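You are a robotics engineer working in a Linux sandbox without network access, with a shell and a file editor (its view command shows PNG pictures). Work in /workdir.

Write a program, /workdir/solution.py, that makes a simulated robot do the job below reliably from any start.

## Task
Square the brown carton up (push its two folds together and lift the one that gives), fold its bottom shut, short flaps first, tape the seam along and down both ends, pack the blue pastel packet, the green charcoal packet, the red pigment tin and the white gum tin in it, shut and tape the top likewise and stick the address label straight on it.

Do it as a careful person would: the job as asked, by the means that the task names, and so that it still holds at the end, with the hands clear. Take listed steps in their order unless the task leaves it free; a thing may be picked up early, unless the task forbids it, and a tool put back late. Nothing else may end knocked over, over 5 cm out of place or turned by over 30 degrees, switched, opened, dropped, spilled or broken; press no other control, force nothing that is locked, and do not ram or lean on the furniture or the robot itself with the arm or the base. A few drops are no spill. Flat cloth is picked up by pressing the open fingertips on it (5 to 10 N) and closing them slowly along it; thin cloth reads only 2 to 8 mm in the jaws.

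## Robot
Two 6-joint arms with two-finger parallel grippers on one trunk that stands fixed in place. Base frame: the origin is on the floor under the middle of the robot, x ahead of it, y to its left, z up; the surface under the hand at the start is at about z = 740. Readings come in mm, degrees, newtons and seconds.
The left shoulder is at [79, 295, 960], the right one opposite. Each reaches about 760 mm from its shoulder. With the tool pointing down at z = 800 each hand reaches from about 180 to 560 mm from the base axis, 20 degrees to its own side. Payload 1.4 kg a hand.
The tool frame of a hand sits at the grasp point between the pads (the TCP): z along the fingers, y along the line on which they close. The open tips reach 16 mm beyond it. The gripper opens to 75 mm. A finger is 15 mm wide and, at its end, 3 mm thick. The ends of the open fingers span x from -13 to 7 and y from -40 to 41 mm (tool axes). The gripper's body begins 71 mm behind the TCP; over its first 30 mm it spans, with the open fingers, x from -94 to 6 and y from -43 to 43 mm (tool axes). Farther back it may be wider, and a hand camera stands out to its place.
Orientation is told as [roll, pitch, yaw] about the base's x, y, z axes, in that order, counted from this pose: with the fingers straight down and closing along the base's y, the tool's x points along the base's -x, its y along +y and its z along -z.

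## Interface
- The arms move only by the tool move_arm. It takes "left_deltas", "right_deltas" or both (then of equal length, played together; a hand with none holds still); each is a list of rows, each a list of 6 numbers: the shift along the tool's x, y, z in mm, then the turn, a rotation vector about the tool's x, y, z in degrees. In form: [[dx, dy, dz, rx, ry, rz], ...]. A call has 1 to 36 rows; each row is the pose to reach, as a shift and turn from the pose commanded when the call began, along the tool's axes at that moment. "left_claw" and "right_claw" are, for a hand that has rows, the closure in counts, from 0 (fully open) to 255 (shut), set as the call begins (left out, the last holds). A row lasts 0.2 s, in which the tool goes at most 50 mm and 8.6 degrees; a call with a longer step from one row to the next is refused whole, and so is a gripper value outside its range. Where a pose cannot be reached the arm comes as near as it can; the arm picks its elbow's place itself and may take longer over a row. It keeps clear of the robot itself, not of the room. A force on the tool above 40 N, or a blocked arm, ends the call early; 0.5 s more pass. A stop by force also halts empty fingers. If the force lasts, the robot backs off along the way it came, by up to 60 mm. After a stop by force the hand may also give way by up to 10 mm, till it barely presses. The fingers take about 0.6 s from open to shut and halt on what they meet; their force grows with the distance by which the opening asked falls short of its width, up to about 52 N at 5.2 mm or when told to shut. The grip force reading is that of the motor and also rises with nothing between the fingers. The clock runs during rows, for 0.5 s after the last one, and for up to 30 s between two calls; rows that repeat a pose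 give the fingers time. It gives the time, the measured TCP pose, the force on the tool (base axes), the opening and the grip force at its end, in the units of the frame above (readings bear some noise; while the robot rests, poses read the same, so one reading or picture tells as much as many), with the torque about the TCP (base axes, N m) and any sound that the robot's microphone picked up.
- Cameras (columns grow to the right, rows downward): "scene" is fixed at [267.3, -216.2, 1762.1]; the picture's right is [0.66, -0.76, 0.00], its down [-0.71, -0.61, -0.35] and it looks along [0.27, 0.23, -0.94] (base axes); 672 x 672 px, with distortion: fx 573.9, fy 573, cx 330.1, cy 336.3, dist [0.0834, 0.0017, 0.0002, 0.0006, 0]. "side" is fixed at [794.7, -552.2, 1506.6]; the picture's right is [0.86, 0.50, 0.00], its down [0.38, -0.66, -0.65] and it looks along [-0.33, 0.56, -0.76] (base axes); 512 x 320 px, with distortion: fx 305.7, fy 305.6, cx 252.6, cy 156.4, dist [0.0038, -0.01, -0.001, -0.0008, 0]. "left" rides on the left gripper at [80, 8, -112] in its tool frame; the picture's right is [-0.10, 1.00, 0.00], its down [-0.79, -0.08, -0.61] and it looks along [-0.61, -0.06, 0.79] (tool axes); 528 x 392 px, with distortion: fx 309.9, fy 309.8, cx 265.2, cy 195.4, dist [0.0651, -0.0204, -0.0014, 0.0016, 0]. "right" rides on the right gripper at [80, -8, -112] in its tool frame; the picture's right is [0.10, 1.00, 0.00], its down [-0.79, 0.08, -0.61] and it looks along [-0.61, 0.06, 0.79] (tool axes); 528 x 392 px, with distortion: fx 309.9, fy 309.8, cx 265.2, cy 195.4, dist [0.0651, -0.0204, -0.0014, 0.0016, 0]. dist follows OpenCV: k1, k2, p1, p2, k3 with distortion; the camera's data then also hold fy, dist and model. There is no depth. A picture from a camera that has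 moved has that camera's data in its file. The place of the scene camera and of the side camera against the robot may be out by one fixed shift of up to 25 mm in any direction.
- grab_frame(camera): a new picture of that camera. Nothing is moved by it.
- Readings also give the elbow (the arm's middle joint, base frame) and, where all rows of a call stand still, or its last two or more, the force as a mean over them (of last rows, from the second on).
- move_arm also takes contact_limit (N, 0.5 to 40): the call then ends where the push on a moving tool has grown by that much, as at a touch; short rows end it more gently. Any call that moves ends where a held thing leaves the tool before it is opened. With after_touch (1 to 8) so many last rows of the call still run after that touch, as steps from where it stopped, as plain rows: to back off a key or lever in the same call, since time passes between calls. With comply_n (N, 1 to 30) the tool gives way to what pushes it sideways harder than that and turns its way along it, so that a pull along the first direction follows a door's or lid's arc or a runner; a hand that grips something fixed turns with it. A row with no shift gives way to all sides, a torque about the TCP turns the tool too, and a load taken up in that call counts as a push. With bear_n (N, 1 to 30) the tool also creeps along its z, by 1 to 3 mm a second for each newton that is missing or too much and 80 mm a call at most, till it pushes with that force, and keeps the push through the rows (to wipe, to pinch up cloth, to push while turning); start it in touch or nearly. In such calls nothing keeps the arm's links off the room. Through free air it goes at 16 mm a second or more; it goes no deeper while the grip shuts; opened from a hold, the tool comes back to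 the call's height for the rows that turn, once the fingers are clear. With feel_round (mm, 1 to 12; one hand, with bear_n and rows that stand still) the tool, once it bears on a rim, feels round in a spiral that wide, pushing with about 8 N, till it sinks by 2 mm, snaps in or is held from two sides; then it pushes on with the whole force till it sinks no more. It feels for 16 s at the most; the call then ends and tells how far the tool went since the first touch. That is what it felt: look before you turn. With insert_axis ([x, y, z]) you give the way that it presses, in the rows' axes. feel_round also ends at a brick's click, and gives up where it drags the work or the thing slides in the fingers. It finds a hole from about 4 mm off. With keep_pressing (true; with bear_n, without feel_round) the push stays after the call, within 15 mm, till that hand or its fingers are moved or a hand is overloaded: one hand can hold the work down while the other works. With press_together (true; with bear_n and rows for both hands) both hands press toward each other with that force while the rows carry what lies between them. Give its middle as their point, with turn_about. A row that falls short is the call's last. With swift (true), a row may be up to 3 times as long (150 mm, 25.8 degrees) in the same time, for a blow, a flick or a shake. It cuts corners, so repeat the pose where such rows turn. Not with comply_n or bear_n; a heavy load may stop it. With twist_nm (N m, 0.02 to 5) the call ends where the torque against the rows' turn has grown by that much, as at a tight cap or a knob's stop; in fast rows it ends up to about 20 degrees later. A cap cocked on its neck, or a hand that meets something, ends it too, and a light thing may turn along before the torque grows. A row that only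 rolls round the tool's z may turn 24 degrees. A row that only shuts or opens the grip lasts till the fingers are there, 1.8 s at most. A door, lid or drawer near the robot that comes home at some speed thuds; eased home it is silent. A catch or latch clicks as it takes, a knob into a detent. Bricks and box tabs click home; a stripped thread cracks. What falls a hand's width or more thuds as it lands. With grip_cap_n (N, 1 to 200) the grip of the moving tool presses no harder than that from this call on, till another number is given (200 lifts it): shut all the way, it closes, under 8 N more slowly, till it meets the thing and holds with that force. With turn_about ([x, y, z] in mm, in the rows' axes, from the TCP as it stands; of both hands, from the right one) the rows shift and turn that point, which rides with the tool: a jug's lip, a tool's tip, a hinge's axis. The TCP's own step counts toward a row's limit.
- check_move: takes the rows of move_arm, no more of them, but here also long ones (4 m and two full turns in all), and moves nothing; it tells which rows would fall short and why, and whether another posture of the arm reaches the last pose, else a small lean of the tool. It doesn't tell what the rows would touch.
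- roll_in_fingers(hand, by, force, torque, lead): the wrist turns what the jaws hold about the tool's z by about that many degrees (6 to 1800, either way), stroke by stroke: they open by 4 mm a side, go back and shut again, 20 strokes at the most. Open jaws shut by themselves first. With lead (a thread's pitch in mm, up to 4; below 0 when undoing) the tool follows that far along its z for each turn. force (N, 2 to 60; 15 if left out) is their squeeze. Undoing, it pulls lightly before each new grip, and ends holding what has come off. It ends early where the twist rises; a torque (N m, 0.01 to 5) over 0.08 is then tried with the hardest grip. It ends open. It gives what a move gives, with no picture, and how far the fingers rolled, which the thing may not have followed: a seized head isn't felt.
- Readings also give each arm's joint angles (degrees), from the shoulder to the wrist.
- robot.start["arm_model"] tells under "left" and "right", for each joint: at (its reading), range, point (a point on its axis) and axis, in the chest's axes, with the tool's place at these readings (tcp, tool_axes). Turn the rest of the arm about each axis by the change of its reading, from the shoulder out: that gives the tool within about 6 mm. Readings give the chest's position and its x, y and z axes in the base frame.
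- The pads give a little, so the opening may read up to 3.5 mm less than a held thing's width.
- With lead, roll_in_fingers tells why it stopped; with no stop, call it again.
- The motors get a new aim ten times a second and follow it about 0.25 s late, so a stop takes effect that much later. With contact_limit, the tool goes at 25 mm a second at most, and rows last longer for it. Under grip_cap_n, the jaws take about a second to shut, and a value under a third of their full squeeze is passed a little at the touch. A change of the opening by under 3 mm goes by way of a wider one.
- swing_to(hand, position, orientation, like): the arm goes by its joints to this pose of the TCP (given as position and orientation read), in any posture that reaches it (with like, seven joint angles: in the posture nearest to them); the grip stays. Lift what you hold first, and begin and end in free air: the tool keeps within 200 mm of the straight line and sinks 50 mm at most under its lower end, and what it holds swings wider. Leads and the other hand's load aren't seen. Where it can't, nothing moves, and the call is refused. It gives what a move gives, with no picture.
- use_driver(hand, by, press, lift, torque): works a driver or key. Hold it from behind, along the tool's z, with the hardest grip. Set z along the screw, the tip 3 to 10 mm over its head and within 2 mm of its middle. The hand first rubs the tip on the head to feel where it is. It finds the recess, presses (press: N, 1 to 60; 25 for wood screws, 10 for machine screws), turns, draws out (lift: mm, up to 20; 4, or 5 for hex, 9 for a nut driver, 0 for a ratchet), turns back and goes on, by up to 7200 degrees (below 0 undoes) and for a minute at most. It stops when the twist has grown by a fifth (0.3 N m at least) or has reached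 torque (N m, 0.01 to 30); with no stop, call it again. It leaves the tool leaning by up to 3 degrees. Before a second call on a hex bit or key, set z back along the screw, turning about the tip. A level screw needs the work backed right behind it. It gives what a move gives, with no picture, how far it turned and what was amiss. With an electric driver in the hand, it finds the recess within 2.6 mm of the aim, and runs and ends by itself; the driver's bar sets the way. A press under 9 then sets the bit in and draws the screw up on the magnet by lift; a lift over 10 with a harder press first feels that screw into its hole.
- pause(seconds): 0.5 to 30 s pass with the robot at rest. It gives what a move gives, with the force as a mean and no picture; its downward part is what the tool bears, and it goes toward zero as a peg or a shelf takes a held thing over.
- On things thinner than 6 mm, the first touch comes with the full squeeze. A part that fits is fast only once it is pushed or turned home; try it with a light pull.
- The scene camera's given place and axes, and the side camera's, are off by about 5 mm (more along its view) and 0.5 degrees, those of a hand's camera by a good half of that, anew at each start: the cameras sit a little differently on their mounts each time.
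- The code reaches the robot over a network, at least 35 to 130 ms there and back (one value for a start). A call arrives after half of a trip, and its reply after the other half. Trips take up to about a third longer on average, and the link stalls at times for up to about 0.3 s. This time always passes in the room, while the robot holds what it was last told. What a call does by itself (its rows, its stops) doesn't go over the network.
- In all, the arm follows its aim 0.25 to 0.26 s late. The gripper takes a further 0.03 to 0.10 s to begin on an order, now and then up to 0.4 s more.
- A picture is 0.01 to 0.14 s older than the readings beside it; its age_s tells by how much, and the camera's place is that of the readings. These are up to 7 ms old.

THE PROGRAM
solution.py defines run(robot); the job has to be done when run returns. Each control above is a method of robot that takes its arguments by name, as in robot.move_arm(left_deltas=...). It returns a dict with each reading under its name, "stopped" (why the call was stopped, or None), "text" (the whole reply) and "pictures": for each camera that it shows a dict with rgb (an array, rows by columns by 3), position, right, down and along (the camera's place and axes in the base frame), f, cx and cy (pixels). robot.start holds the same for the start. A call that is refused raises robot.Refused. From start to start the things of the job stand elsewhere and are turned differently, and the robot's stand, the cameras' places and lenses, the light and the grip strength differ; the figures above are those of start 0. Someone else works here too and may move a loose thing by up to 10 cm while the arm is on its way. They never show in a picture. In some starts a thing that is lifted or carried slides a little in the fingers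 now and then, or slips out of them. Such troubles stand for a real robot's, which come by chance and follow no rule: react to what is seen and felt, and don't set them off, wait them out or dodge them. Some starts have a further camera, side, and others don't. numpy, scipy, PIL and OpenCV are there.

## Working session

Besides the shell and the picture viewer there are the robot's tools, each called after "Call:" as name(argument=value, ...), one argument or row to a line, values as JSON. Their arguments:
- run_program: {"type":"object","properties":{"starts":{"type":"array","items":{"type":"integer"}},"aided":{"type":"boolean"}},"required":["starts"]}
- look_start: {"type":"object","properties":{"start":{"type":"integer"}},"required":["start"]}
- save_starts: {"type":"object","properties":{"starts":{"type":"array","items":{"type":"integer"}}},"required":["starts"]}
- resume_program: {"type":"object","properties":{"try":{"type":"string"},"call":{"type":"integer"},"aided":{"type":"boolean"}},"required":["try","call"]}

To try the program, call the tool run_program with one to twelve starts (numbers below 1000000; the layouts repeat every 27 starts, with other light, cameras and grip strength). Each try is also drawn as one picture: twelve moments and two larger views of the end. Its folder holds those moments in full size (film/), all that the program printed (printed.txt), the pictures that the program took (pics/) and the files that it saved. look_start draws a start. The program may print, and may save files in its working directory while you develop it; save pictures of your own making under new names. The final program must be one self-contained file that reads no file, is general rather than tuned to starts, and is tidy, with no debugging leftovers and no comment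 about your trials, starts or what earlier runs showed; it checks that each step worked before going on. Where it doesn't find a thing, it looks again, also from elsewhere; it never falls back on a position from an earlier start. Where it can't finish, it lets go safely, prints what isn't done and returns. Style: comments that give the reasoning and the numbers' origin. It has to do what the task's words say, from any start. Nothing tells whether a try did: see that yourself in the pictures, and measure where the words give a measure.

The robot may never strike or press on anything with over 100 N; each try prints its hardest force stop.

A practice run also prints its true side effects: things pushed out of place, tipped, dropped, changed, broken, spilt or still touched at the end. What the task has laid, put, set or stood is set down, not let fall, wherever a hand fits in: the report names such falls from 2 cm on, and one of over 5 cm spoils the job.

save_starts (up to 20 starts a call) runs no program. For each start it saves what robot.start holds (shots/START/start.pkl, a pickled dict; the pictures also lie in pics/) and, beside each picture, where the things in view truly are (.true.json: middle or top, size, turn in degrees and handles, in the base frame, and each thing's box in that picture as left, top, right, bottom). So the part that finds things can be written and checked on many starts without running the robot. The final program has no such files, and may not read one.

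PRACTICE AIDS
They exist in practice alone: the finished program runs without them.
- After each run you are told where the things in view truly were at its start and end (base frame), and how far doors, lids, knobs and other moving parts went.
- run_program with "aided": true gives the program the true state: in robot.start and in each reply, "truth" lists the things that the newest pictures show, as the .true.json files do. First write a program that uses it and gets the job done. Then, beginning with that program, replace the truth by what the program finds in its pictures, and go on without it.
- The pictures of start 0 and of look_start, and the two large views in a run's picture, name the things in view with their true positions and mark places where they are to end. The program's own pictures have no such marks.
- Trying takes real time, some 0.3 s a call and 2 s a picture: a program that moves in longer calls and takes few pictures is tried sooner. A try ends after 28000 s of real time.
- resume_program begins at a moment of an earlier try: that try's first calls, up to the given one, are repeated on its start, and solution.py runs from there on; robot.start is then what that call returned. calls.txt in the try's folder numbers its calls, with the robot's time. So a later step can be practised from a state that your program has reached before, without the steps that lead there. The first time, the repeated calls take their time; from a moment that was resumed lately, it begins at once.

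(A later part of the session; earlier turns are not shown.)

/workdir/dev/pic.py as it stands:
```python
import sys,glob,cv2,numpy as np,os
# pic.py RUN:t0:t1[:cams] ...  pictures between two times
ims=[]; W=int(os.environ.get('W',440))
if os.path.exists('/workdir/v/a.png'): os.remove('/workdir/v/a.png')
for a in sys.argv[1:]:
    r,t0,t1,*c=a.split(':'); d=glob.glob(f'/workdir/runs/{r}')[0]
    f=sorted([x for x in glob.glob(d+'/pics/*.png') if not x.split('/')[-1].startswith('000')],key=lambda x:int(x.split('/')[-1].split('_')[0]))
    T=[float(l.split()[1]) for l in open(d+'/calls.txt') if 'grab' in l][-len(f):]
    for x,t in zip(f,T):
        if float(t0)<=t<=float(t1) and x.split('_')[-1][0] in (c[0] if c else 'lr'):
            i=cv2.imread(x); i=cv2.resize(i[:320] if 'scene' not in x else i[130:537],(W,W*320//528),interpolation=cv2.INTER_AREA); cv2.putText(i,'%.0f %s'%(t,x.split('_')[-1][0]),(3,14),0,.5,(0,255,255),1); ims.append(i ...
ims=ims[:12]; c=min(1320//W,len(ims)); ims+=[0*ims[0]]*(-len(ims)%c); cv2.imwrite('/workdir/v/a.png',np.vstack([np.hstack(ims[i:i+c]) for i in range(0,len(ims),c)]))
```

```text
truly, at the start (base frame, mm): brown carton middle [455.0, -165.0, 742.0], turned -90.0 degrees; blue pastel packet middle [432.0, 157.0, 752.0], turned 62.0 degrees; brown carton inside top [410.0, -165.0, 828.0], turned -90.0 degrees; green charcoal packet middle [313.0, 100.0, 751.0], turned 71.0 degrees; red pigment tin middle [536.0, 170.0, 761.0], turned -88.0 degrees; white gum tin middle [633.0, -43.0, 758.0], turned 91.0 degrees; address label middle [620.0, 55.0, 815.0], turned -90.0 degrees; brown carton left bottom flap middle [365.0, -130.0, 749.0], turned to 0.0 degrees (shut 90.0, open 0.0); brown carton front bottom flap middle [361.0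, -165.0, 742.0], turned to 0.0 degrees (shut 90.0, open 0.0); brown carton left wall middle [455.0, -130.0, 749.0], turned to 2.0 degrees (shut 90.0, open 0.0); brown carton back bottom flap middle [361.0, -335.0, 752.0], turned to 0.0 degrees (shut 90.0, open 0.0); brown carton left top flap middle [545.0, -130.0, 749.0], turned to 0.0 degrees (shut 90.0, open 0.0); brown carton back wall middle [455.0, -335.0, 752.0], turned to 178.0 degrees (shut 90.0, open 0.0); brown carton right bottom flap middle [365.0, -370.0, 745.0], turned to -0.0 degrees (shut 90.0, open 0.0); brown carton front top flap middle [549.0, -165.0, 742.0], turned to 0.0 degrees (shut 90.0, open 0.0); brown carton right wall middle [455.0, -370.0, 745.0], turned to 2.0 degrees (shut 90.0, open 0.0)
truly, at the end (base frame, mm): brown carton middle [480.0, -154.0, 792.0], turned -52.0 degrees; brown carton inside top [412.0, -208.0, 748.0], turned -52.0 degrees; green charcoal packet middle [403.0, -245.0, 757.0], turned -50.0 degrees; red pigment tin middle [446.0, -195.0, 791.0], turned -142.0 degrees; white gum tin middle [389.0, -236.0, 785.0], turned 39.0 degrees; address label middle [385.0, -231.0, 845.0], turned -141.0 degrees; red tape gun middle [475.0, -593.0, 769.0], turned 8.0 degrees; brown carton back top flap middle [381.0, -240.0, 843.0], turned to 90.0 degrees (shut 90.0, open 0.0); brown carton back wall middle [347.0, -267.0, 792.0], turned to 91.9 degrees (shut 90.0, open 0.0); brown carton right top flap middle [462.0, -273.0, 839.0], turned to 89.7 degrees (shut 90.0, open 0.0)
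truly, parts that move: brown carton left bottom flap turns from 90 (shut) to 0 (open) degrees: 0 at the start, 0 to 164.7 on the way, 94 at the end; brown carton front bottom flap turns from 90 (shut) to 0 (open) degrees: 0 at the start, -5.7 to 90.5 on the way, 90 at the end; brown carton left wall turns from 90 (shut) to 0 (open) degrees: 2 at the start, 2 to 135 on the way, 88.1 at the end; brown carton back bottom flap turns from 90 (shut) to 0 (open) degrees: 0 at the start, -21 to 90.5 on the way, 90 at the end; brown carton left top flap turns from 90 (shut) to 0 (open) degrees: 0 at the start, 0 to 170.9 on the way, 103.1 at the end; brown carton back wall turns from 90 (shut) to 0 (open) degrees: 178 at the start, 45 to 178 on the way, 91.9 at the end; brown carton right bottom flap turns from 90 (shut) to 0 (open) degrees: -0 at the start, -0 to 164.9 on the way, 89.7 at the end; brown carton front top flap turns from 90 (shut) to 0 (open) degrees: 0 at the start, -7 to 90.3 on the way, 89.9 at the end
a move was stopped: stopped in row 4 (left hand): the force on the tool passed its limit at 40 N (the readings are from after the stop); the commanded pose is now the measured one; trying again

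start 1044: the program ran to its end; ended at 1554 s after 812 calls; force stops 0; side effects: none; picture: runs/097_start1044/film.png
truly, at the start (base frame, mm): blue pastel packet middle [561.0, -28.0, 752.0], turned -117.0 degrees; brown carton inside top [462.0, -239.0, 828.0], turned -97.0 degrees; green charcoal packet middle [421.0, -18.0, 751.0], turned -85.0 degrees; red pigment tin middle [580.0, 130.0, 761.0], turned 151.0 degrees; white gum tin middle [501.0, 95.0, 758.0], turned 158.0 degrees; address label middle [716.0, -58.0, 815.0], turned -77.0 degrees; brown carton front bottom flap middle [413.0, -233.0, 742.0], turned to 0.0 degrees (shut 90.0, open 0.0); brown carton left bottom flap middle [421.0, -198.0, 749.0], turned to 0.0 degrees (shut 90.0, open 0.0); brown carton back bottom flap middle [393.0, -402.0, 752.0], turned to 0.0 degrees (shut 90.0, open 0.0); brown carton left wall middle [510.0, -209.0, 749.0], turned to 2.0 degrees (shut 90.0, open 0.0); brown carton right bottom flap middle [393.0, -437.0, 745.0], turned to -0.0 degrees (shut 90.0, open 0.0); brown carton back wall middle [487.0, -412.0, 752.0], turned to 178.0 degrees (shut 90.0, open 0.0); brown carton right wall middle [483.0, -448.0, 745.0], turned to 2.0 degrees (shut 90.0, open 0.0); brown carton left top flap middle [600.0, -219.0, 749.0], turned to 0.0 degrees (shut 90.0, open 0.0); brown carton front top flap middle [599.0, -255.0, 742.0], turned to 0.0 degrees (shut 90.0, open 0.0); brown carton back top flap middle [580.0, -423.0, 752.0], turned to 0.0 degrees (shut 90.0, open 0.0)
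truly, at the end (base frame, mm): blue pastel packet middle [425.0, -295.0, 758.0], turned -80.0 degrees; brown carton inside top [387.0, -285.0, 748.0], turned -82.0 degrees; green charcoal packet middle [369.0, -310.0, 757.0], turned -80.0 degrees; red pigment tin middle [418.0, -278.0, 790.0], turned 72.0 degrees; white gum tin middle [358.0, -294.0, 785.0], turned 78.0 degrees; address label middle [349.0, -292.0, 845.0], turned -173.0 degrees; brown carton right top flap middle [398.0, -365.0, 839.0], turned to 89.9 degrees (shut 90.0, open 0.0); brown carton right wall middle [405.0, -408.0, 792.0], turned to 88.1 degrees (shut 90.0, open 0.0); brown carton back top flap middle [345.0, -296.0, 843.0], turned to 90.0 degrees (shut 90.0, open 0.0); brown carton back wall middle [302.0, -302.0, 793.0], turned to 91.9 degrees (shut 90.0, open 0.0); brown carton front top flap middle [431.0, -278.0, 843.0], turned to 90.1 degrees (shut 90.0, open 0.0); brown carton right bottom flap middle [398.0, -365.0, 746.0], turned to 89.7 degrees (shut 90.0, open 0.0); red tape gun middle [526.0, -641.0, 769.0], turned 10.0 degrees
truly, parts that move: brown carton front bottom flap turns from 90 (shut) to 0 (open) degrees: 0 at the start, -6 to 90.4 on the way, 89.9 at the end; brown carton left bottom flap turns from 90 (shut) to 0 (open) degrees: 0 at the start, 0 to 167.4 on the way, 94.7 at the end; brown carton back bottom flap turns from 90 (shut) to 0 (open) degrees: 0 at the start, -20.3 to 90.4 on the way, 89.9 at the end; brown carton left wall turns from 90 (shut) to 0 (open) degrees: 2 at the start, 2 to 135 on the way, 88.1 at the end; brown carton right bottom flap turns from 90 (shut) to 0 (open) degrees: -0 at the start, -0 to 159 on the way, 89.7 at the end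; brown carton back wall turns from 90 (shut) to 0 (open) degrees: 178 at the start, 45 to 178 on the way, 91.9 at the end; brown carton right wall turns from 90 (shut) to 0 (open) degrees: 2 at the start, 2 to 135 on the way, 88.1 at the end; brown carton left top flap turns from 90 (shut) to 0 (open) degrees: 0 at the start, 0 to 172 on the way, 103.4 at the end
the tape does not show all along the seam and down both ends; trying again

start 1045: the program ran to its end; ended at 1355 s after 710 calls; force stops 0; side effects: none; picture: runs/097_start1045/film.png
truly, at the start (base frame, mm): brown carton middle [505.0, -165.0, 742.0], turned -90.0 degrees; blue pastel packet middle [465.0, 45.0, 752.0], turned -87.0 degrees; brown carton inside top [460.0, -165.0, 828.0], turned -90.0 degrees; green charcoal packet middle [385.0, 50.0, 751.0], turned -94.0 degrees; red pigment tin middle [431.0, 172.0, 761.0], turned 148.0 degrees; white gum tin middle [341.0, -52.0, 758.0], turned 88.0 degrees; address label middle [670.0, 55.0, 815.0], turned -90.0 degrees; brown carton front bottom flap middle [411.0, -165.0, 742.0], turned to 0.0 degrees (shut 90.0, open 0.0); brown carton left bottom flap middle [415.0, -130.0, 749.0], turned to 0.0 degrees (shut 90.0, open 0.0); brown carton back bottom flap middle [411.0, -335.0, 752.0], turned to 0.0 degrees (shut 90.0, open 0.0); brown carton left wall middle [505.0, -130.0, 749.0], turned to 2.0 degrees (shut 90.0, open 0.0); brown carton right bottom flap middle [415.0, -370.0, 745.0], turned to -0.0 degrees (shut 90.0, open 0.0); brown carton back wall middle [505.0, -335.0, 752.0], turned to 178.0 degrees (shut 90.0, open 0.0); brown carton right wall middle [505.0, -370.0, 745.0], turned to 2.0 degrees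 (shut 90.0, open 0.0); brown carton left top flap middle [595.0, -130.0, 749.0], turned to 0.0 degrees (shut 90.0, open 0.0); brown carton front top flap middle [599.0, -165.0, 742.0], turned to 0.0 degrees (shut 90.0, open 0.0)
truly, at the end (base frame, mm): brown carton middle [560.0, -173.0, 792.0], turned -58.0 degrees; blue pastel packet middle [521.0, -214.0, 758.0], turned -57.0 degrees; brown carton inside top [486.0, -219.0, 748.0], turned -58.0 degrees; green charcoal packet middle [468.0, -247.0, 758.0], turned 125.0 degrees; red pigment tin middle [513.0, -198.0, 790.0], turned 90.0 degrees; white gum tin middle [456.0, -238.0, 787.0], turned 29.0 degrees; address label middle [451.0, -242.0, 845.0], turned -148.0 degrees; red tape gun middle [523.0, -593.0, 769.0], turned 9.0 degrees; brown carton back top flap middle [450.0, -244.0, 843.0], turned to 90.4 degrees (shut 90.0, open 0.0); brown carton back wall middle [414.0, -267.0, 792.0], turned to 91.0 degrees (shut 90.0, open 0.0); brown carton right top flap middle [528.0, -288.0, 832.0], turned to 99.0 degrees (shut 90.0, open 0.0)
truly, parts that move: brown carton front bottom flap turns from 90 (shut) to 0 (open) degrees: 0 at the start, -6.2 to 90.5 on the way, 90 at the end; brown carton left bottom flap turns from 90 (shut) to 0 (open) degrees: 0 at the start, 0 to 163.8 on the way, 89.7 at the end; brown carton back bottom flap turns from 90 (shut) to 0 (open) degrees: 0 at the start, -21.8 to 90.7 on the way, 90 at the end; brown carton left wall turns from 90 (shut) to 0 (open) degrees: 2 at the start, 2 to 135 on the way, 89 at the end; brown carton right bottom flap turns from 90 (shut) to 0 (open) degrees: -0 at the start, -0 to 164.4 on the way, 89.7 at the end; brown carton back wall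 turns from 90 (shut) to 0 (open) degrees: 178 at the start, 45 to 178 on the way, 91 at the end; brown carton right wall turns from 90 (shut) to 0 (open) degrees: 2 at the start, 2 to 135 on the way, 89 at the end; brown carton left top flap turns from 90 (shut) to 0 (open) degrees: 0 at the start, -0.3 to 163.4 on the way, 98.5 at the end
the white tin was no longer in its place; trying again

start 1046: the program ran to its end; ended at 1368 s after 696 calls; force stops 0; side effects: none; picture: runs/097_start1046/film.png
truly, at the start (base frame, mm): brown carton middle [484.0, -85.0, 742.0], turned -100.0 degrees; blue pastel packet middle [449.0, 238.0, 752.0], turned 94.0 degrees; brown carton inside top [440.0, -77.0, 828.0], turned -100.0 degrees; green charcoal packet middle [341.0, 206.0, 751.0], turned -136.0 degrees; red pigment tin middle [605.0, 291.0, 761.0], turned -144.0 degrees; white gum tin middle [546.0, 99.0, 758.0], turned -123.0 degrees; address label middle [680.0, 96.0, 815.0], turned -76.0 degrees; brown carton front bottom flap middle [392.0, -68.0, 742.0], turned to 0.0 degrees (shut 90.0, open 0.0); brown carton left bottom flap middle [402.0, -35.0, 749.0], turned to 0.0 degrees (shut 90.0, open 0.0); brown carton back bottom flap middle [362.0, -236.0, 752.0], turned to 0.0 degrees (shut 90.0, open 0.0); brown carton left wall middle [490.0, -50.0, 749.0], turned to 2.0 degrees (shut 90.0, open 0.0); brown carton right bottom flap middle [359.0, -271.0, 745.0], turned to -0.0 degrees (shut 90.0, open 0.0); brown carton back wall middle [454.0, -252.0, 752.0], turned to 178.0 degrees (shut 90.0, open 0.0); brown carton right wall middle [448.0, -287.0, 745.0], turned to 2.0 degrees (shut 90.0, open 0.0); brown carton left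 top flap middle [579.0, -66.0, 749.0], turned to 0.0 degrees (shut 90.0, open 0.0); brown carton front top flap middle [576.0, -102.0, 742.0], turned to 0.0 degrees (shut 90.0, open 0.0)
truly, at the end (base frame, mm): blue pastel packet middle [523.0, -212.0, 759.0], turned 127.0 degrees; brown carton inside top [492.0, -220.0, 748.0], turned -58.0 degrees; green charcoal packet middle [481.0, -257.0, 757.0], turned 125.0 degrees; red pigment tin middle [524.0, -208.0, 792.0], turned 159.0 degrees; white gum tin middle [463.0, -237.0, 785.0], turned 176.0 degrees; address label middle [459.0, -242.0, 845.0], turned -148.0 degrees; red tape gun middle [476.0, -486.0, 769.0], turned 11.0 degrees; brown carton back top flap middle [458.0, -248.0, 843.0], turned to 89.9 degrees (shut 90.0, open 0.0); brown carton back wall middle [422.0, -271.0, 792.0], turned to 91.9 degrees (shut 90.0, open 0.0)
truly, parts that move: brown carton front bottom flap turns from 90 (shut) to 0 (open) degrees: 0 at the start, -3.6 to 90.5 on the way, 90 at the end; brown carton left bottom flap turns from 90 (shut) to 0 (open) degrees: 0 at the start, 0 to 162.9 on the way, 89.7 at the end; brown carton back bottom flap turns from 90 (shut) to 0 (open) degrees: 0 at the start, -23 to 90.5 on the way, 90 at the end; brown carton left wall turns from 90 (shut) to 0 (open) degrees: 2 at the start, 2 to 135 on the way, 88.1 at the end; brown carton right bottom flap turns from 90 (shut) to 0 (open) degrees: -0 at the start, -0 to 166.3 on the way, 89.7 at the end; brown carton back wall turns from 90 (shut) to 0 (open) degrees: 178 at the start, 45 to 178 on the way, 91.9 at the end; brown carton right wall turns from 90 (shut) to 0 (open) degrees: 2 at the start, 2 to 135 on the way, 88.1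 at the end; brown carton left top flap turns from 90 (shut) to 0 (open) degrees: 0 at the start, 0 to 172 on the way, 103.6 at the end

start 1047: the program ran to its end; ended at 1481 s after 750 calls; force stops 0; side effects: none; picture: runs/097_start1047/film.png
truly, at the start (base frame, mm): brown carton middle [345.0, -164.0, 742.0], turned -57.0 degrees; blue pastel packet middle [386.0, 53.0, 752.0], turned 157.0 degrees; brown carton inside top [307.0, -188.0, 828.0], turned -57.0 degrees; green charcoal packet middle [268.0, 91.0, 751.0], turned -112.0 degrees; red pigment tin middle [432.0, 147.0, 761.0], turned -24.0 degrees; white gum tin middle [487.0, 32.0, 758.0], turned 69.0 degrees; address label middle [580.0, 72.0, 815.0], turned -77.0 degrees; brown carton front bottom flap middle [266.0, -215.0, 742.0], turned to 0.0 degrees (shut 90.0, open 0.0); brown carton left bottom flap middle [250.0, -183.0, 749.0], turned to 0.0 degrees (shut 90.0, open 0.0); brown carton left wall middle [325.0, -134.0, 749.0], turned to 2.0 degrees (shut 90.0, open 0.0); brown carton back bottom flap middle [359.0, -357.0, 752.0], turned to 0.0 degrees (shut 90.0, open 0.0); brown carton back wall middle [438.0, -306.0, 752.0], turned to 178.0 degrees (shut 90.0, open 0.0); brown carton right bottom flap middle [382.0, -384.0, 745.0], turned to -0.0 degrees (shut 90.0, open 0.0); brown carton front top flap middle [423.0, -112.0, 742.0], turned to 0.0 degrees (shut 90.0, open 0.0); brown carton right wall middle [457.0, -335.0, 745.0], turned to 2.0 degrees (shut 90.0, open 0.0); brown carton left top flap middle [401.0, -85.0, 749.0], turned to 0.0 degrees (shut 90.0, open 0.0)
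truly, at the end (base frame, mm): brown carton middle [553.0, -180.0, 792.0], turned -69.0 degrees; blue pastel packet middle [511.0, -217.0, 758.0], turned 113.0 degrees; brown carton inside top [473.0, -212.0, 748.0], turned -69.0 degrees; red pigment tin middle [503.0, -200.0, 790.0], turned -95.0 degrees; white gum tin middle [441.0, -225.0, 787.0], turned -1.0 degrees; address label middle [430.0, -226.0, 845.0], turned -160.0 degrees; red tape gun middle [423.0, -588.0, 769.0], turned 10.0 degrees; brown carton right top flap middle [501.0, -287.0, 839.0], turned to 89.8 degrees (shut 90.0, open 0.0); brown carton back top flap middle [433.0, -231.0, 843.0], turned to 90.0 degrees (shut 90.0, open 0.0); brown carton back wall middle [393.0, -246.0, 792.0], turned to 91.2 degrees (shut 90.0, open 0.0); brown carton right wall middle [517.0, -327.0, 792.0], turned to 88.8 degrees (shut 90.0, open 0.0)
truly, parts that move: brown carton front bottom flap turns from 90 (shut) to 0 (open) degrees: 0 at the start, -8 to 90.4 on the way, 90 at the end; brown carton left bottom flap turns from 90 (shut) to 0 (open) degrees: 0 at the start, 0 to 160.7 on the way, 89.7 at the end; brown carton left wall turns from 90 (shut) to 0 (open) degrees: 2 at the start, 2 to 135 on the way, 88.8 at the end; brown carton back bottom flap turns from 90 (shut) to 0 (open) degrees: 0 at the start, -28.9 to 90.5 on the way, 90 at the end; brown carton back wall turns from 90 (shut) to 0 (open) degrees: 178 at the start, 45 to 178 on the way, 91.2 at the end; brown carton right bottom flap turns from 90 (shut) to 0 (open) degrees: -0 at the start, -0.3 to 165.7 on the way, 89.7 at the end; brown carton front top flap turns from 90 (shut) to 0 (open) degrees: 0 at the start, -4.6 to 90.4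 on the way, 90 at the end; brown carton right wall turns from 90 (shut) to 0 (open) degrees: 2 at the start, 2 to 135 on the way, 88.8 at the end
```

```bash
cd /workdir; python dev/ends1.py 097 l; cp v/a.png v/c1.png; python dev/ends1.py 097 r; cp v/a.png v/c2.png; python dev/ends1.py 097 r 0; cp v/a.png v/c3.png; grep -c check runs/097*/calls.txt | tr '\n' ' '; grep check runs/097_start1044/calls.txt; python - <<'E'
import glob,cv2,numpy as np
A=[];B=[]
for d in sorted(glob.glob('/workdir/runs/097*')):
    f=sorted([x for x in glob.glob(d+'/pics/*.png') if not x.split('/')[-1].startswith('000')],key=lambda x:int(x.split('/')[-1].split('_')[0]))
    def sm(x):
        i=cv2.resize(cv2.imread(x)[:340],(330,212),interpolation=cv2.INTER_AREA); i=(255*(i/255.)**.75).astype('u1'); cv2.putText(i,d[-4:],(3,14),0,.5,(0,0,255),2); return i
    A.append(sm(f[-1]))
    L=[l.split() for l in open(d+'/calls.txt')]; T=[float(l[1]) for l in L if 'grab' in l[3]][-len(f):]; C=[float(l[1]) for l in L if 'check' in l[3]]
    # last run of left-hand pictures between the two tapings that is at least 8 long: packing
    P=[(t,x) for x,t in zip(f,T) if C[0]+100<t<C[-1] and x.split('_')[-1][0] in 'lr']; s=''.join(x.split('_')[-1][0] for t,x in P)
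    import re; m=list(re.finditer('l{9,}',s))[-1]; B.append(sm(P[m.end()-2][1]))
for n,I in (('c4',A),('c5',B)): cv2.imwrite('/workdir/v/%s.png'%n,np.vstack([np.hstack(I[i:i+4]) for i in range(0,12,4)]))
E
```

```text
runs/097_start1036/calls.txt:2 runs/097_start1037/calls.txt:2 runs/097_start1038/calls.txt:2 runs/097_start1039/calls.txt:2 runs/097_start1040/calls.txt:2 runs/097_start1041/calls.txt:2 runs/097_start1042/calls.txt:2 runs/097_start1043/calls.txt:2 runs/097_start1044/calls.txt:3 runs/097_start1045/calls.txt:2 runs/097_start1046/calls.txt:2 runs/097_start1047/calls.txt:2 308 578.4 s check_move
386 719.5 s check_move
664 1258.7 s check_move
```

View /workdir/v/c1.png

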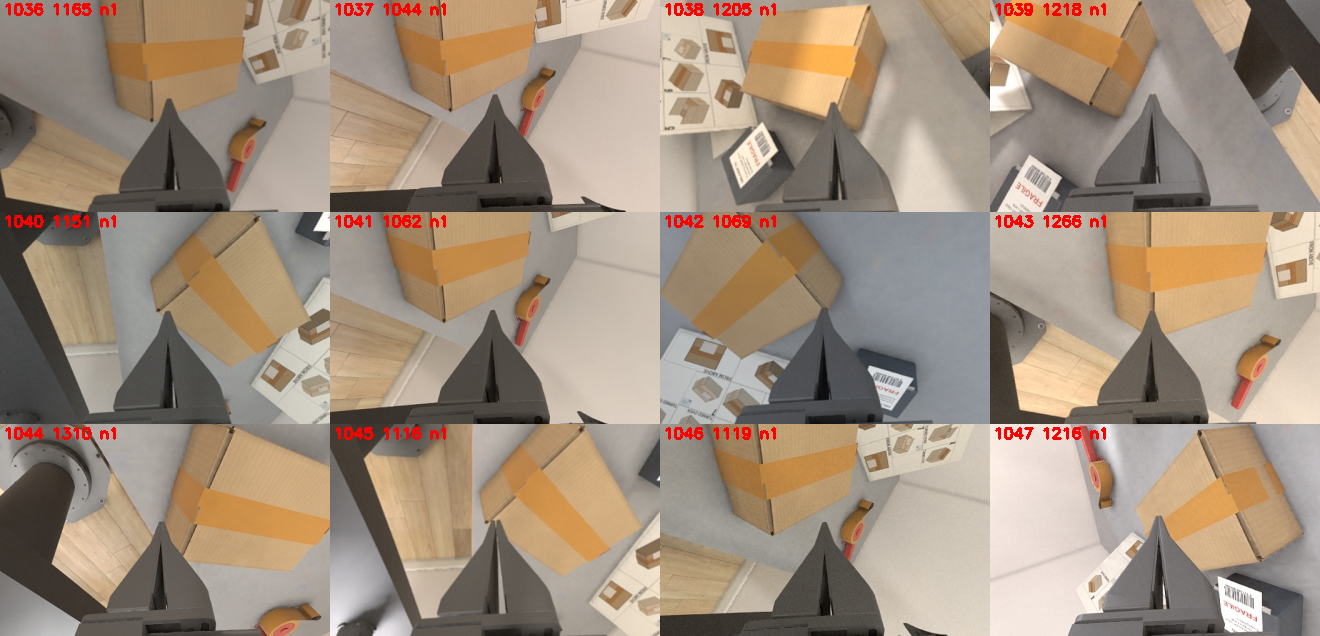

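View /workdir/v/c2.png

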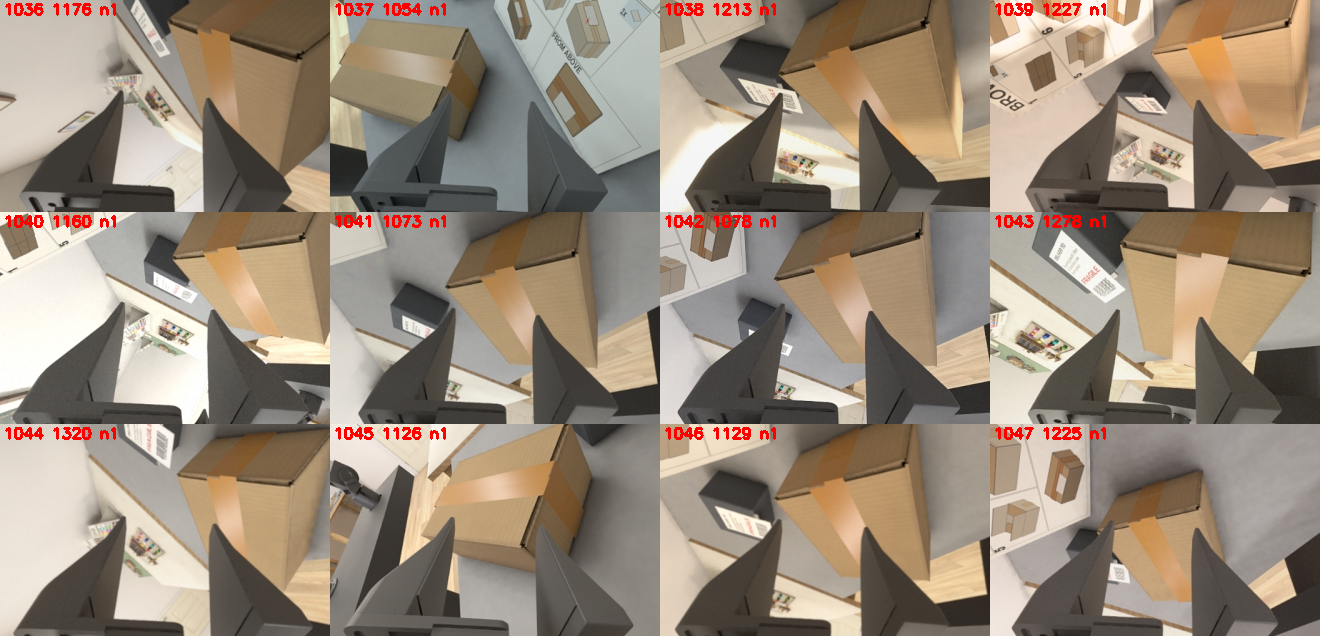

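View /workdir/v/c3.png

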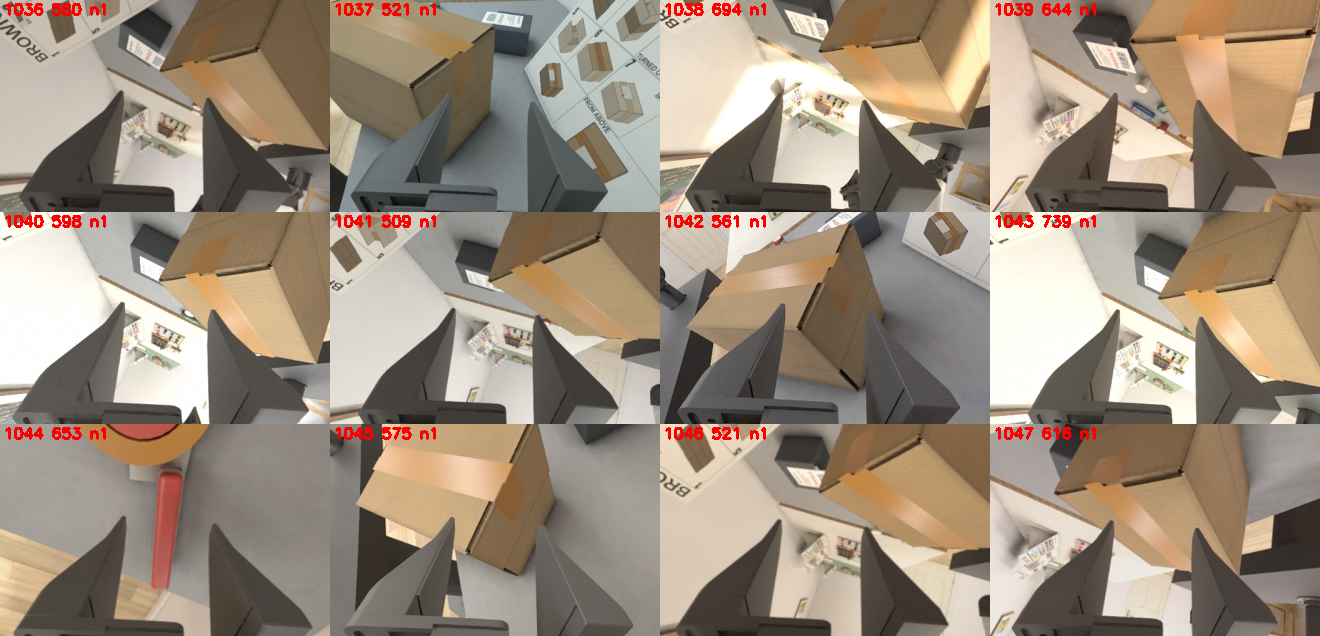

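View /workdir/v/c4.png

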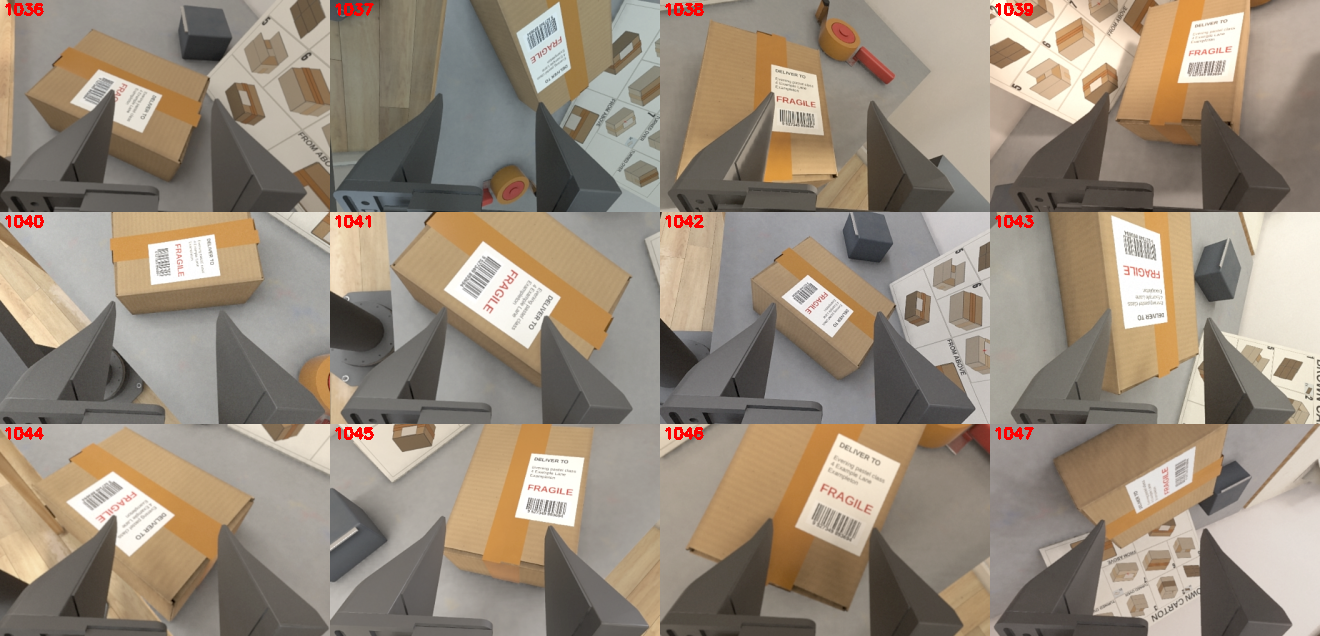

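View /workdir/v/c5.png

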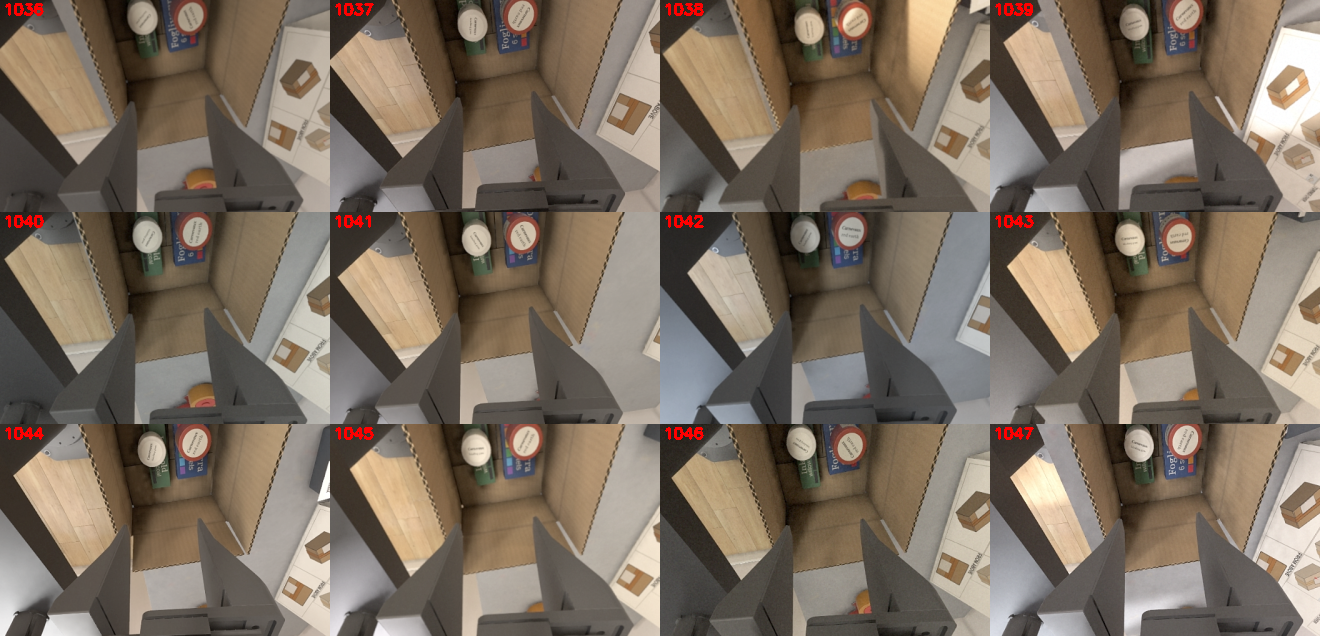

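```bash
cd /workdir; grep check runs/097_start1047/calls.txt; W=440 python dev/pic.py 097_start1047:590:612:l 097_start1044:622:640:l 097_start1044:762:785:lr; cmp solution.py dev/final_d.py && cmp solution.py runs/097_start1047/solution.py && echo same; grep -n "open(\|pickle\|truth" solution.py | head
```

```text
273 535.6 s check_move
593 1164.3 s check_move
same
1919:def press_open(scene, widest):
2904:        press_open(scene, 142)
```

View /workdir/v/a.png

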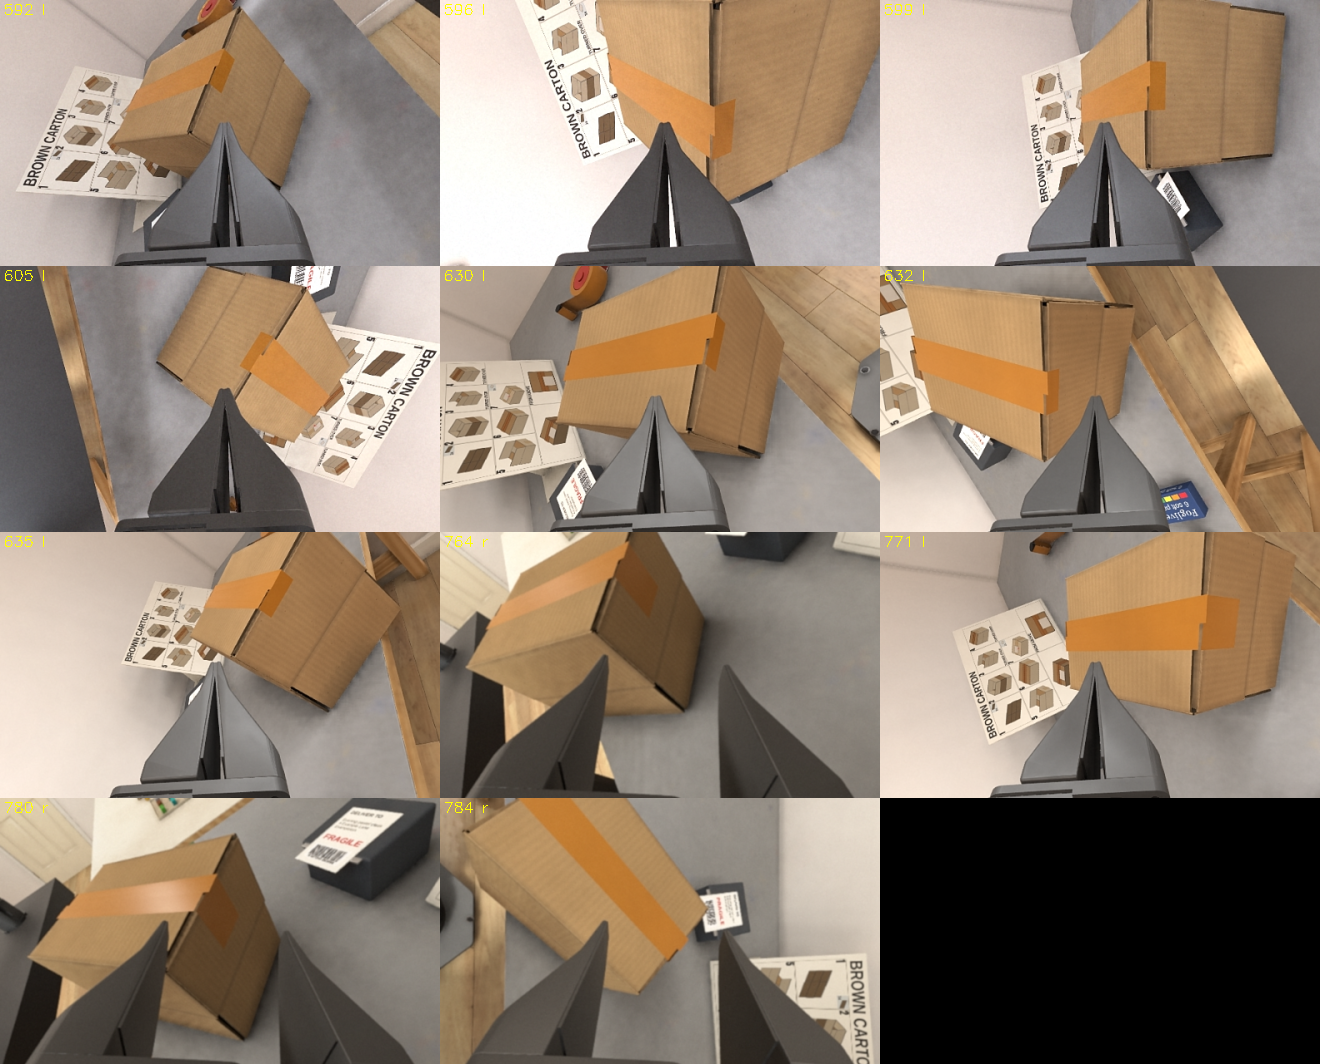

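```bash
cd /workdir; for d in runs/096* runs/097*; do awk -v d=${d: -4} '{t[NR]=$2; if($4=="check_move") c[++n]=NR} END{for(i=1;i<=n;i++){s=d; for(k=1;k<=11;k++) s=s sprintf(" %.1f",t[c[i]+k]-t[c[i]+k-1]); print s}}' $d/calls.txt; done | awk '{printf "%-52s%s", $0, (NR%2? " | ":"\n")}'; echo; grep -an "heard snap" -B3 runs/091*/log.txt | grep -a " R " | awk -F'[-:][0-9]+[-:]' '{print $2}' | cut -c1-48 | head -0; sed -n 1,45p src/85_gun.py
```

```text
1024 1.6 1.6 2.2 1.4 1.6 1.4 1.6 1.6 1.9 8.2 2.2     | 1024 1.6 1.6 2.2 1.4 1.4 1.4 1.6 1.6 1.8 8.0 2.0    
1025 1.8 1.6 2.1 1.4 1.4 1.3 1.4 1.6 1.6 1.7 8.0     | 1025 1.7 1.6 2.1 1.4 1.4 1.3 1.7 1.6 1.7 7.9 3.0    
1026 1.8 1.6 2.3 1.5 1.4 1.4 1.4 1.6 1.6 2.1 8.1     | 1026 1.6 1.6 2.3 1.4 1.4 1.4 1.5 1.8 2.0 8.0 1.7    
1026 1.7 1.6 2.2 1.3 1.4 1.4 1.6 1.6 1.8 7.9 1.6     | 1027 1.6 1.5 2.2 1.4 1.3 1.4 1.8 1.5 1.8 8.1 2.8    
1027 1.6 1.5 2.2 1.3 1.4 1.4 1.5 1.6 1.8 7.8 2.0     | 1028 1.6 1.5 2.2 1.3 1.4 1.4 1.5 1.6 2.1 8.0 2.0    
1028 1.5 1.8 2.2 1.3 1.5 1.3 1.6 1.5 1.8 7.9 1.8     | 1029 1.6 1.6 2.2 1.4 1.4 1.4 1.7 1.6 1.8 7.9 2.0    
1029 1.6 1.6 2.2 1.4 1.4 1.5 1.6 1.6 1.8 7.9 2.1     | 1030 1.6 1.5 2.2 1.4 1.6 1.4 1.4 1.5 1.6 1.8 8.2    
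1030 1.6 1.6 2.2 1.3 1.4 1.4 1.5 1.6 1.8 7.9 1.8     | 1031 1.7 1.6 2.1 1.4 1.4 1.3 1.6 1.6 1.8 8.0 1.4    
1031 1.6 1.5 2.2 1.4 1.4 1.3 1.6 1.7 1.7 7.9 1.3     | 1032 1.6 1.7 2.3 1.5 1.5 1.4 1.6 1.7 1.8 8.2 2.0    
1032 1.8 1.7 2.2 1.4 1.4 1.5 1.6 1.6 1.9 8.0 2.0     | 1033 1.7 1.6 2.2 1.5 1.4 1.4 1.7 1.6 1.9 8.1 2.2    
1033 1.6 1.7 2.2 1.4 1.4 1.6 1.8 1.6 1.9 7.9 2.2     | 1034 1.8 1.8 2.1 1.4 1.4 1.4 1.6 1.5 1.9 8.1 3.0    
1034 1.6 1.6 2.2 1.3 1.4 1.4 1.6 1.6 1.7 8.1 2.3     | 1035 1.6 1.6 2.2 1.4 1.4 1.4 1.6 1.6 1.8 8.2 2.4    
1035 1.6 1.6 2.2 1.4 1.4 1.5 1.6 1.6 1.8 8.0 2.2     | 1036 1.6 1.5 2.2 1.4 1.3 1.4 1.9 1.7 1.9 7.9 2.8    
1036 1.8 1.5 2.2 1.4 1.3 1.4 1.5 1.6 1.7 7.9 1.3     | 1037 1.6 1.6 2.2 1.4 1.4 1.4 1.5 1.6 1.8 8.0 2.0    
1037 1.6 1.6 2.2 1.4 1.3 1.4 1.6 1.7 1.8 7.8 1.8     | 1038 1.6 1.6 2.2 1.3 1.4 1.6 1.6 1.5 1.8 8.1 3.4    
1038 1.5 1.6 2.2 1.4 1.3 1.4 1.6 1.6 1.8 7.9 2.3     | 1039 1.6 1.6 2.2 1.5 1.4 1.4 1.8 1.7 1.8 8.0 2.6    
1039 1.8 1.6 2.2 1.4 1.4 1.4 1.6 1.6 2.0 7.9 2.6     | 1040 1.6 1.6 2.2 1.3 1.4 1.4 1.6 1.7 2.0 8.0 2.8    
1040 1.6 1.8 2.1 1.4 1.4 1.4 1.6 1.5 1.8 7.9 2.2     | 1041 1.6 1.6 2.2 1.4 1.4 1.4 1.5 1.6 1.8 7.9 2.0    
1041 1.6 1.6 2.2 1.4 1.3 1.6 1.5 1.6 1.8 8.0 1.7     | 1042 1.7 1.6 2.2 1.4 1.4 1.3 1.6 1.8 1.7 8.0 2.0    
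1042 1.7 1.6 2.2 1.4 1.3 1.6 1.6 1.5 1.8 7.9 2.1     | 1043 1.6 1.7 2.5 1.4 1.5 1.5 1.7 1.6 1.9 8.2 3.1    
1043 1.7 1.8 2.2 1.5 1.4 1.5 1.7 1.7 1.9 8.0 2.3     | 1044 1.6 1.6 2.2 1.4 1.4 1.4 1.4 1.8 1.6 1.7 8.0    
1044 1.5 1.7 2.2 1.4 1.3 1.4 1.4 1.8 1.6 1.8 7.9     | 1044 1.5 1.6 2.2 1.4 1.4 1.5 1.5 1.6 1.8 8.1 2.6    
1045 1.6 1.5 2.2 1.4 1.3 1.4 1.5 1.6 1.7 8.2 2.5     | 1045 1.6 1.5 2.3 1.4 1.3 1.4 1.5 1.6 1.8 7.8 1.6    
1046 1.7 1.6 2.2 1.3 1.4 1.4 1.6 1.6 1.7 8.0 1.8     | 1046 1.7 1.7 2.1 1.7 1.4 1.4 1.5 1.6 1.8 7.9 0.9    
1047 1.6 1.8 2.3 1.4 1.4 1.4 1.7 1.6 1.9 0.9 8.1     | 1047 1.6 1.8 2.2 1.5 1.4 1.4 1.7 1.6 1.8 7.9 2.6    



# ---------------------------------------------------------------- handling the tape gun

# The gun's weight and its centre of gravity, and balls that cover its handle, roll and nose.
GUN_LOAD = 3.9, vec(-130, 48, 0)
GUN_BALLS = vec(*[(x, 33.5, 0, 19) for x in (-280, -250, -220)],
                *[(-107 + 36 * c, 60.5 + 36 * s, z, 20) for c, s in zip(*cs(np.arange(0, 360, 45))) for z in (-8, 8)],
                *[(x, y, z, 15) for x, y in ((0, 0), (-25, 15), (-50, 10)) for z in (-14, 14)])
HANDLE, GUN_JAWS = 21, 62
# Poses of the fingertips on the handle, as near to the roll as they fit.  The wrist can only hold the gun nose down
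# with the camera toward the nose; where the gun is kept, it can mostly only take it the other way round.
TAPING_GRASP = vec(-190, 33.5, -18.5), about(1, -8) @ np.diag([1.0, -1, -1])
SHIFTING_GRASPS = [(vec(-200 - max(0, 22 - lean), 33.5, -18), about(1, -lean) @ DOWN) for lean in range(0, 56, 5)]


def holding_gun(arm, grasp):
    """The arm with the gun in its fingers; from now on its goals are those of the roller."""
    place, axes = inverse(grasp)
    own = place + TIP, axes
    arm.point, arm.opening = own[0], HANDLE
    arm.load = GUN_LOAD[0], carried(own, GUN_LOAD[1])[0]
    arm.held = np.c_[carried(own, GUN_BALLS[:, :3]), GUN_BALLS[:, 3]]
    return arm


def listed(pose):
    return pose[0][None], pose[1][None]


def gun_ease(scene, poses, grasp):
    """How well the empty right hand comes down to a grasp of the gun, lying at each of the poses."""
    places, axes = chained(poses, grasp)
    return np.min([ease(scene.body.arms["right"], places + up * Z, axes, scene.room("gun"), GUN_JAWS)
                   for up in (0, 70)], 0)


def take_gun(scene, grasp):
    body = scene.body
    place, axes = chained(scene.things["gun"].pose, grasp)
    body.travel({"right": Goal(place + 70 * Z, axes)}, scene.room(), {"right": GUN_JAWS})
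    place, axes = scene.hover("gun", "right", grasp, 70)
    body.move({"right": Goal(place + 45 * Z, axes)}, rows=2)
    body.settle("right")
    body.move({"right": Goal(place)}, step=9)
```

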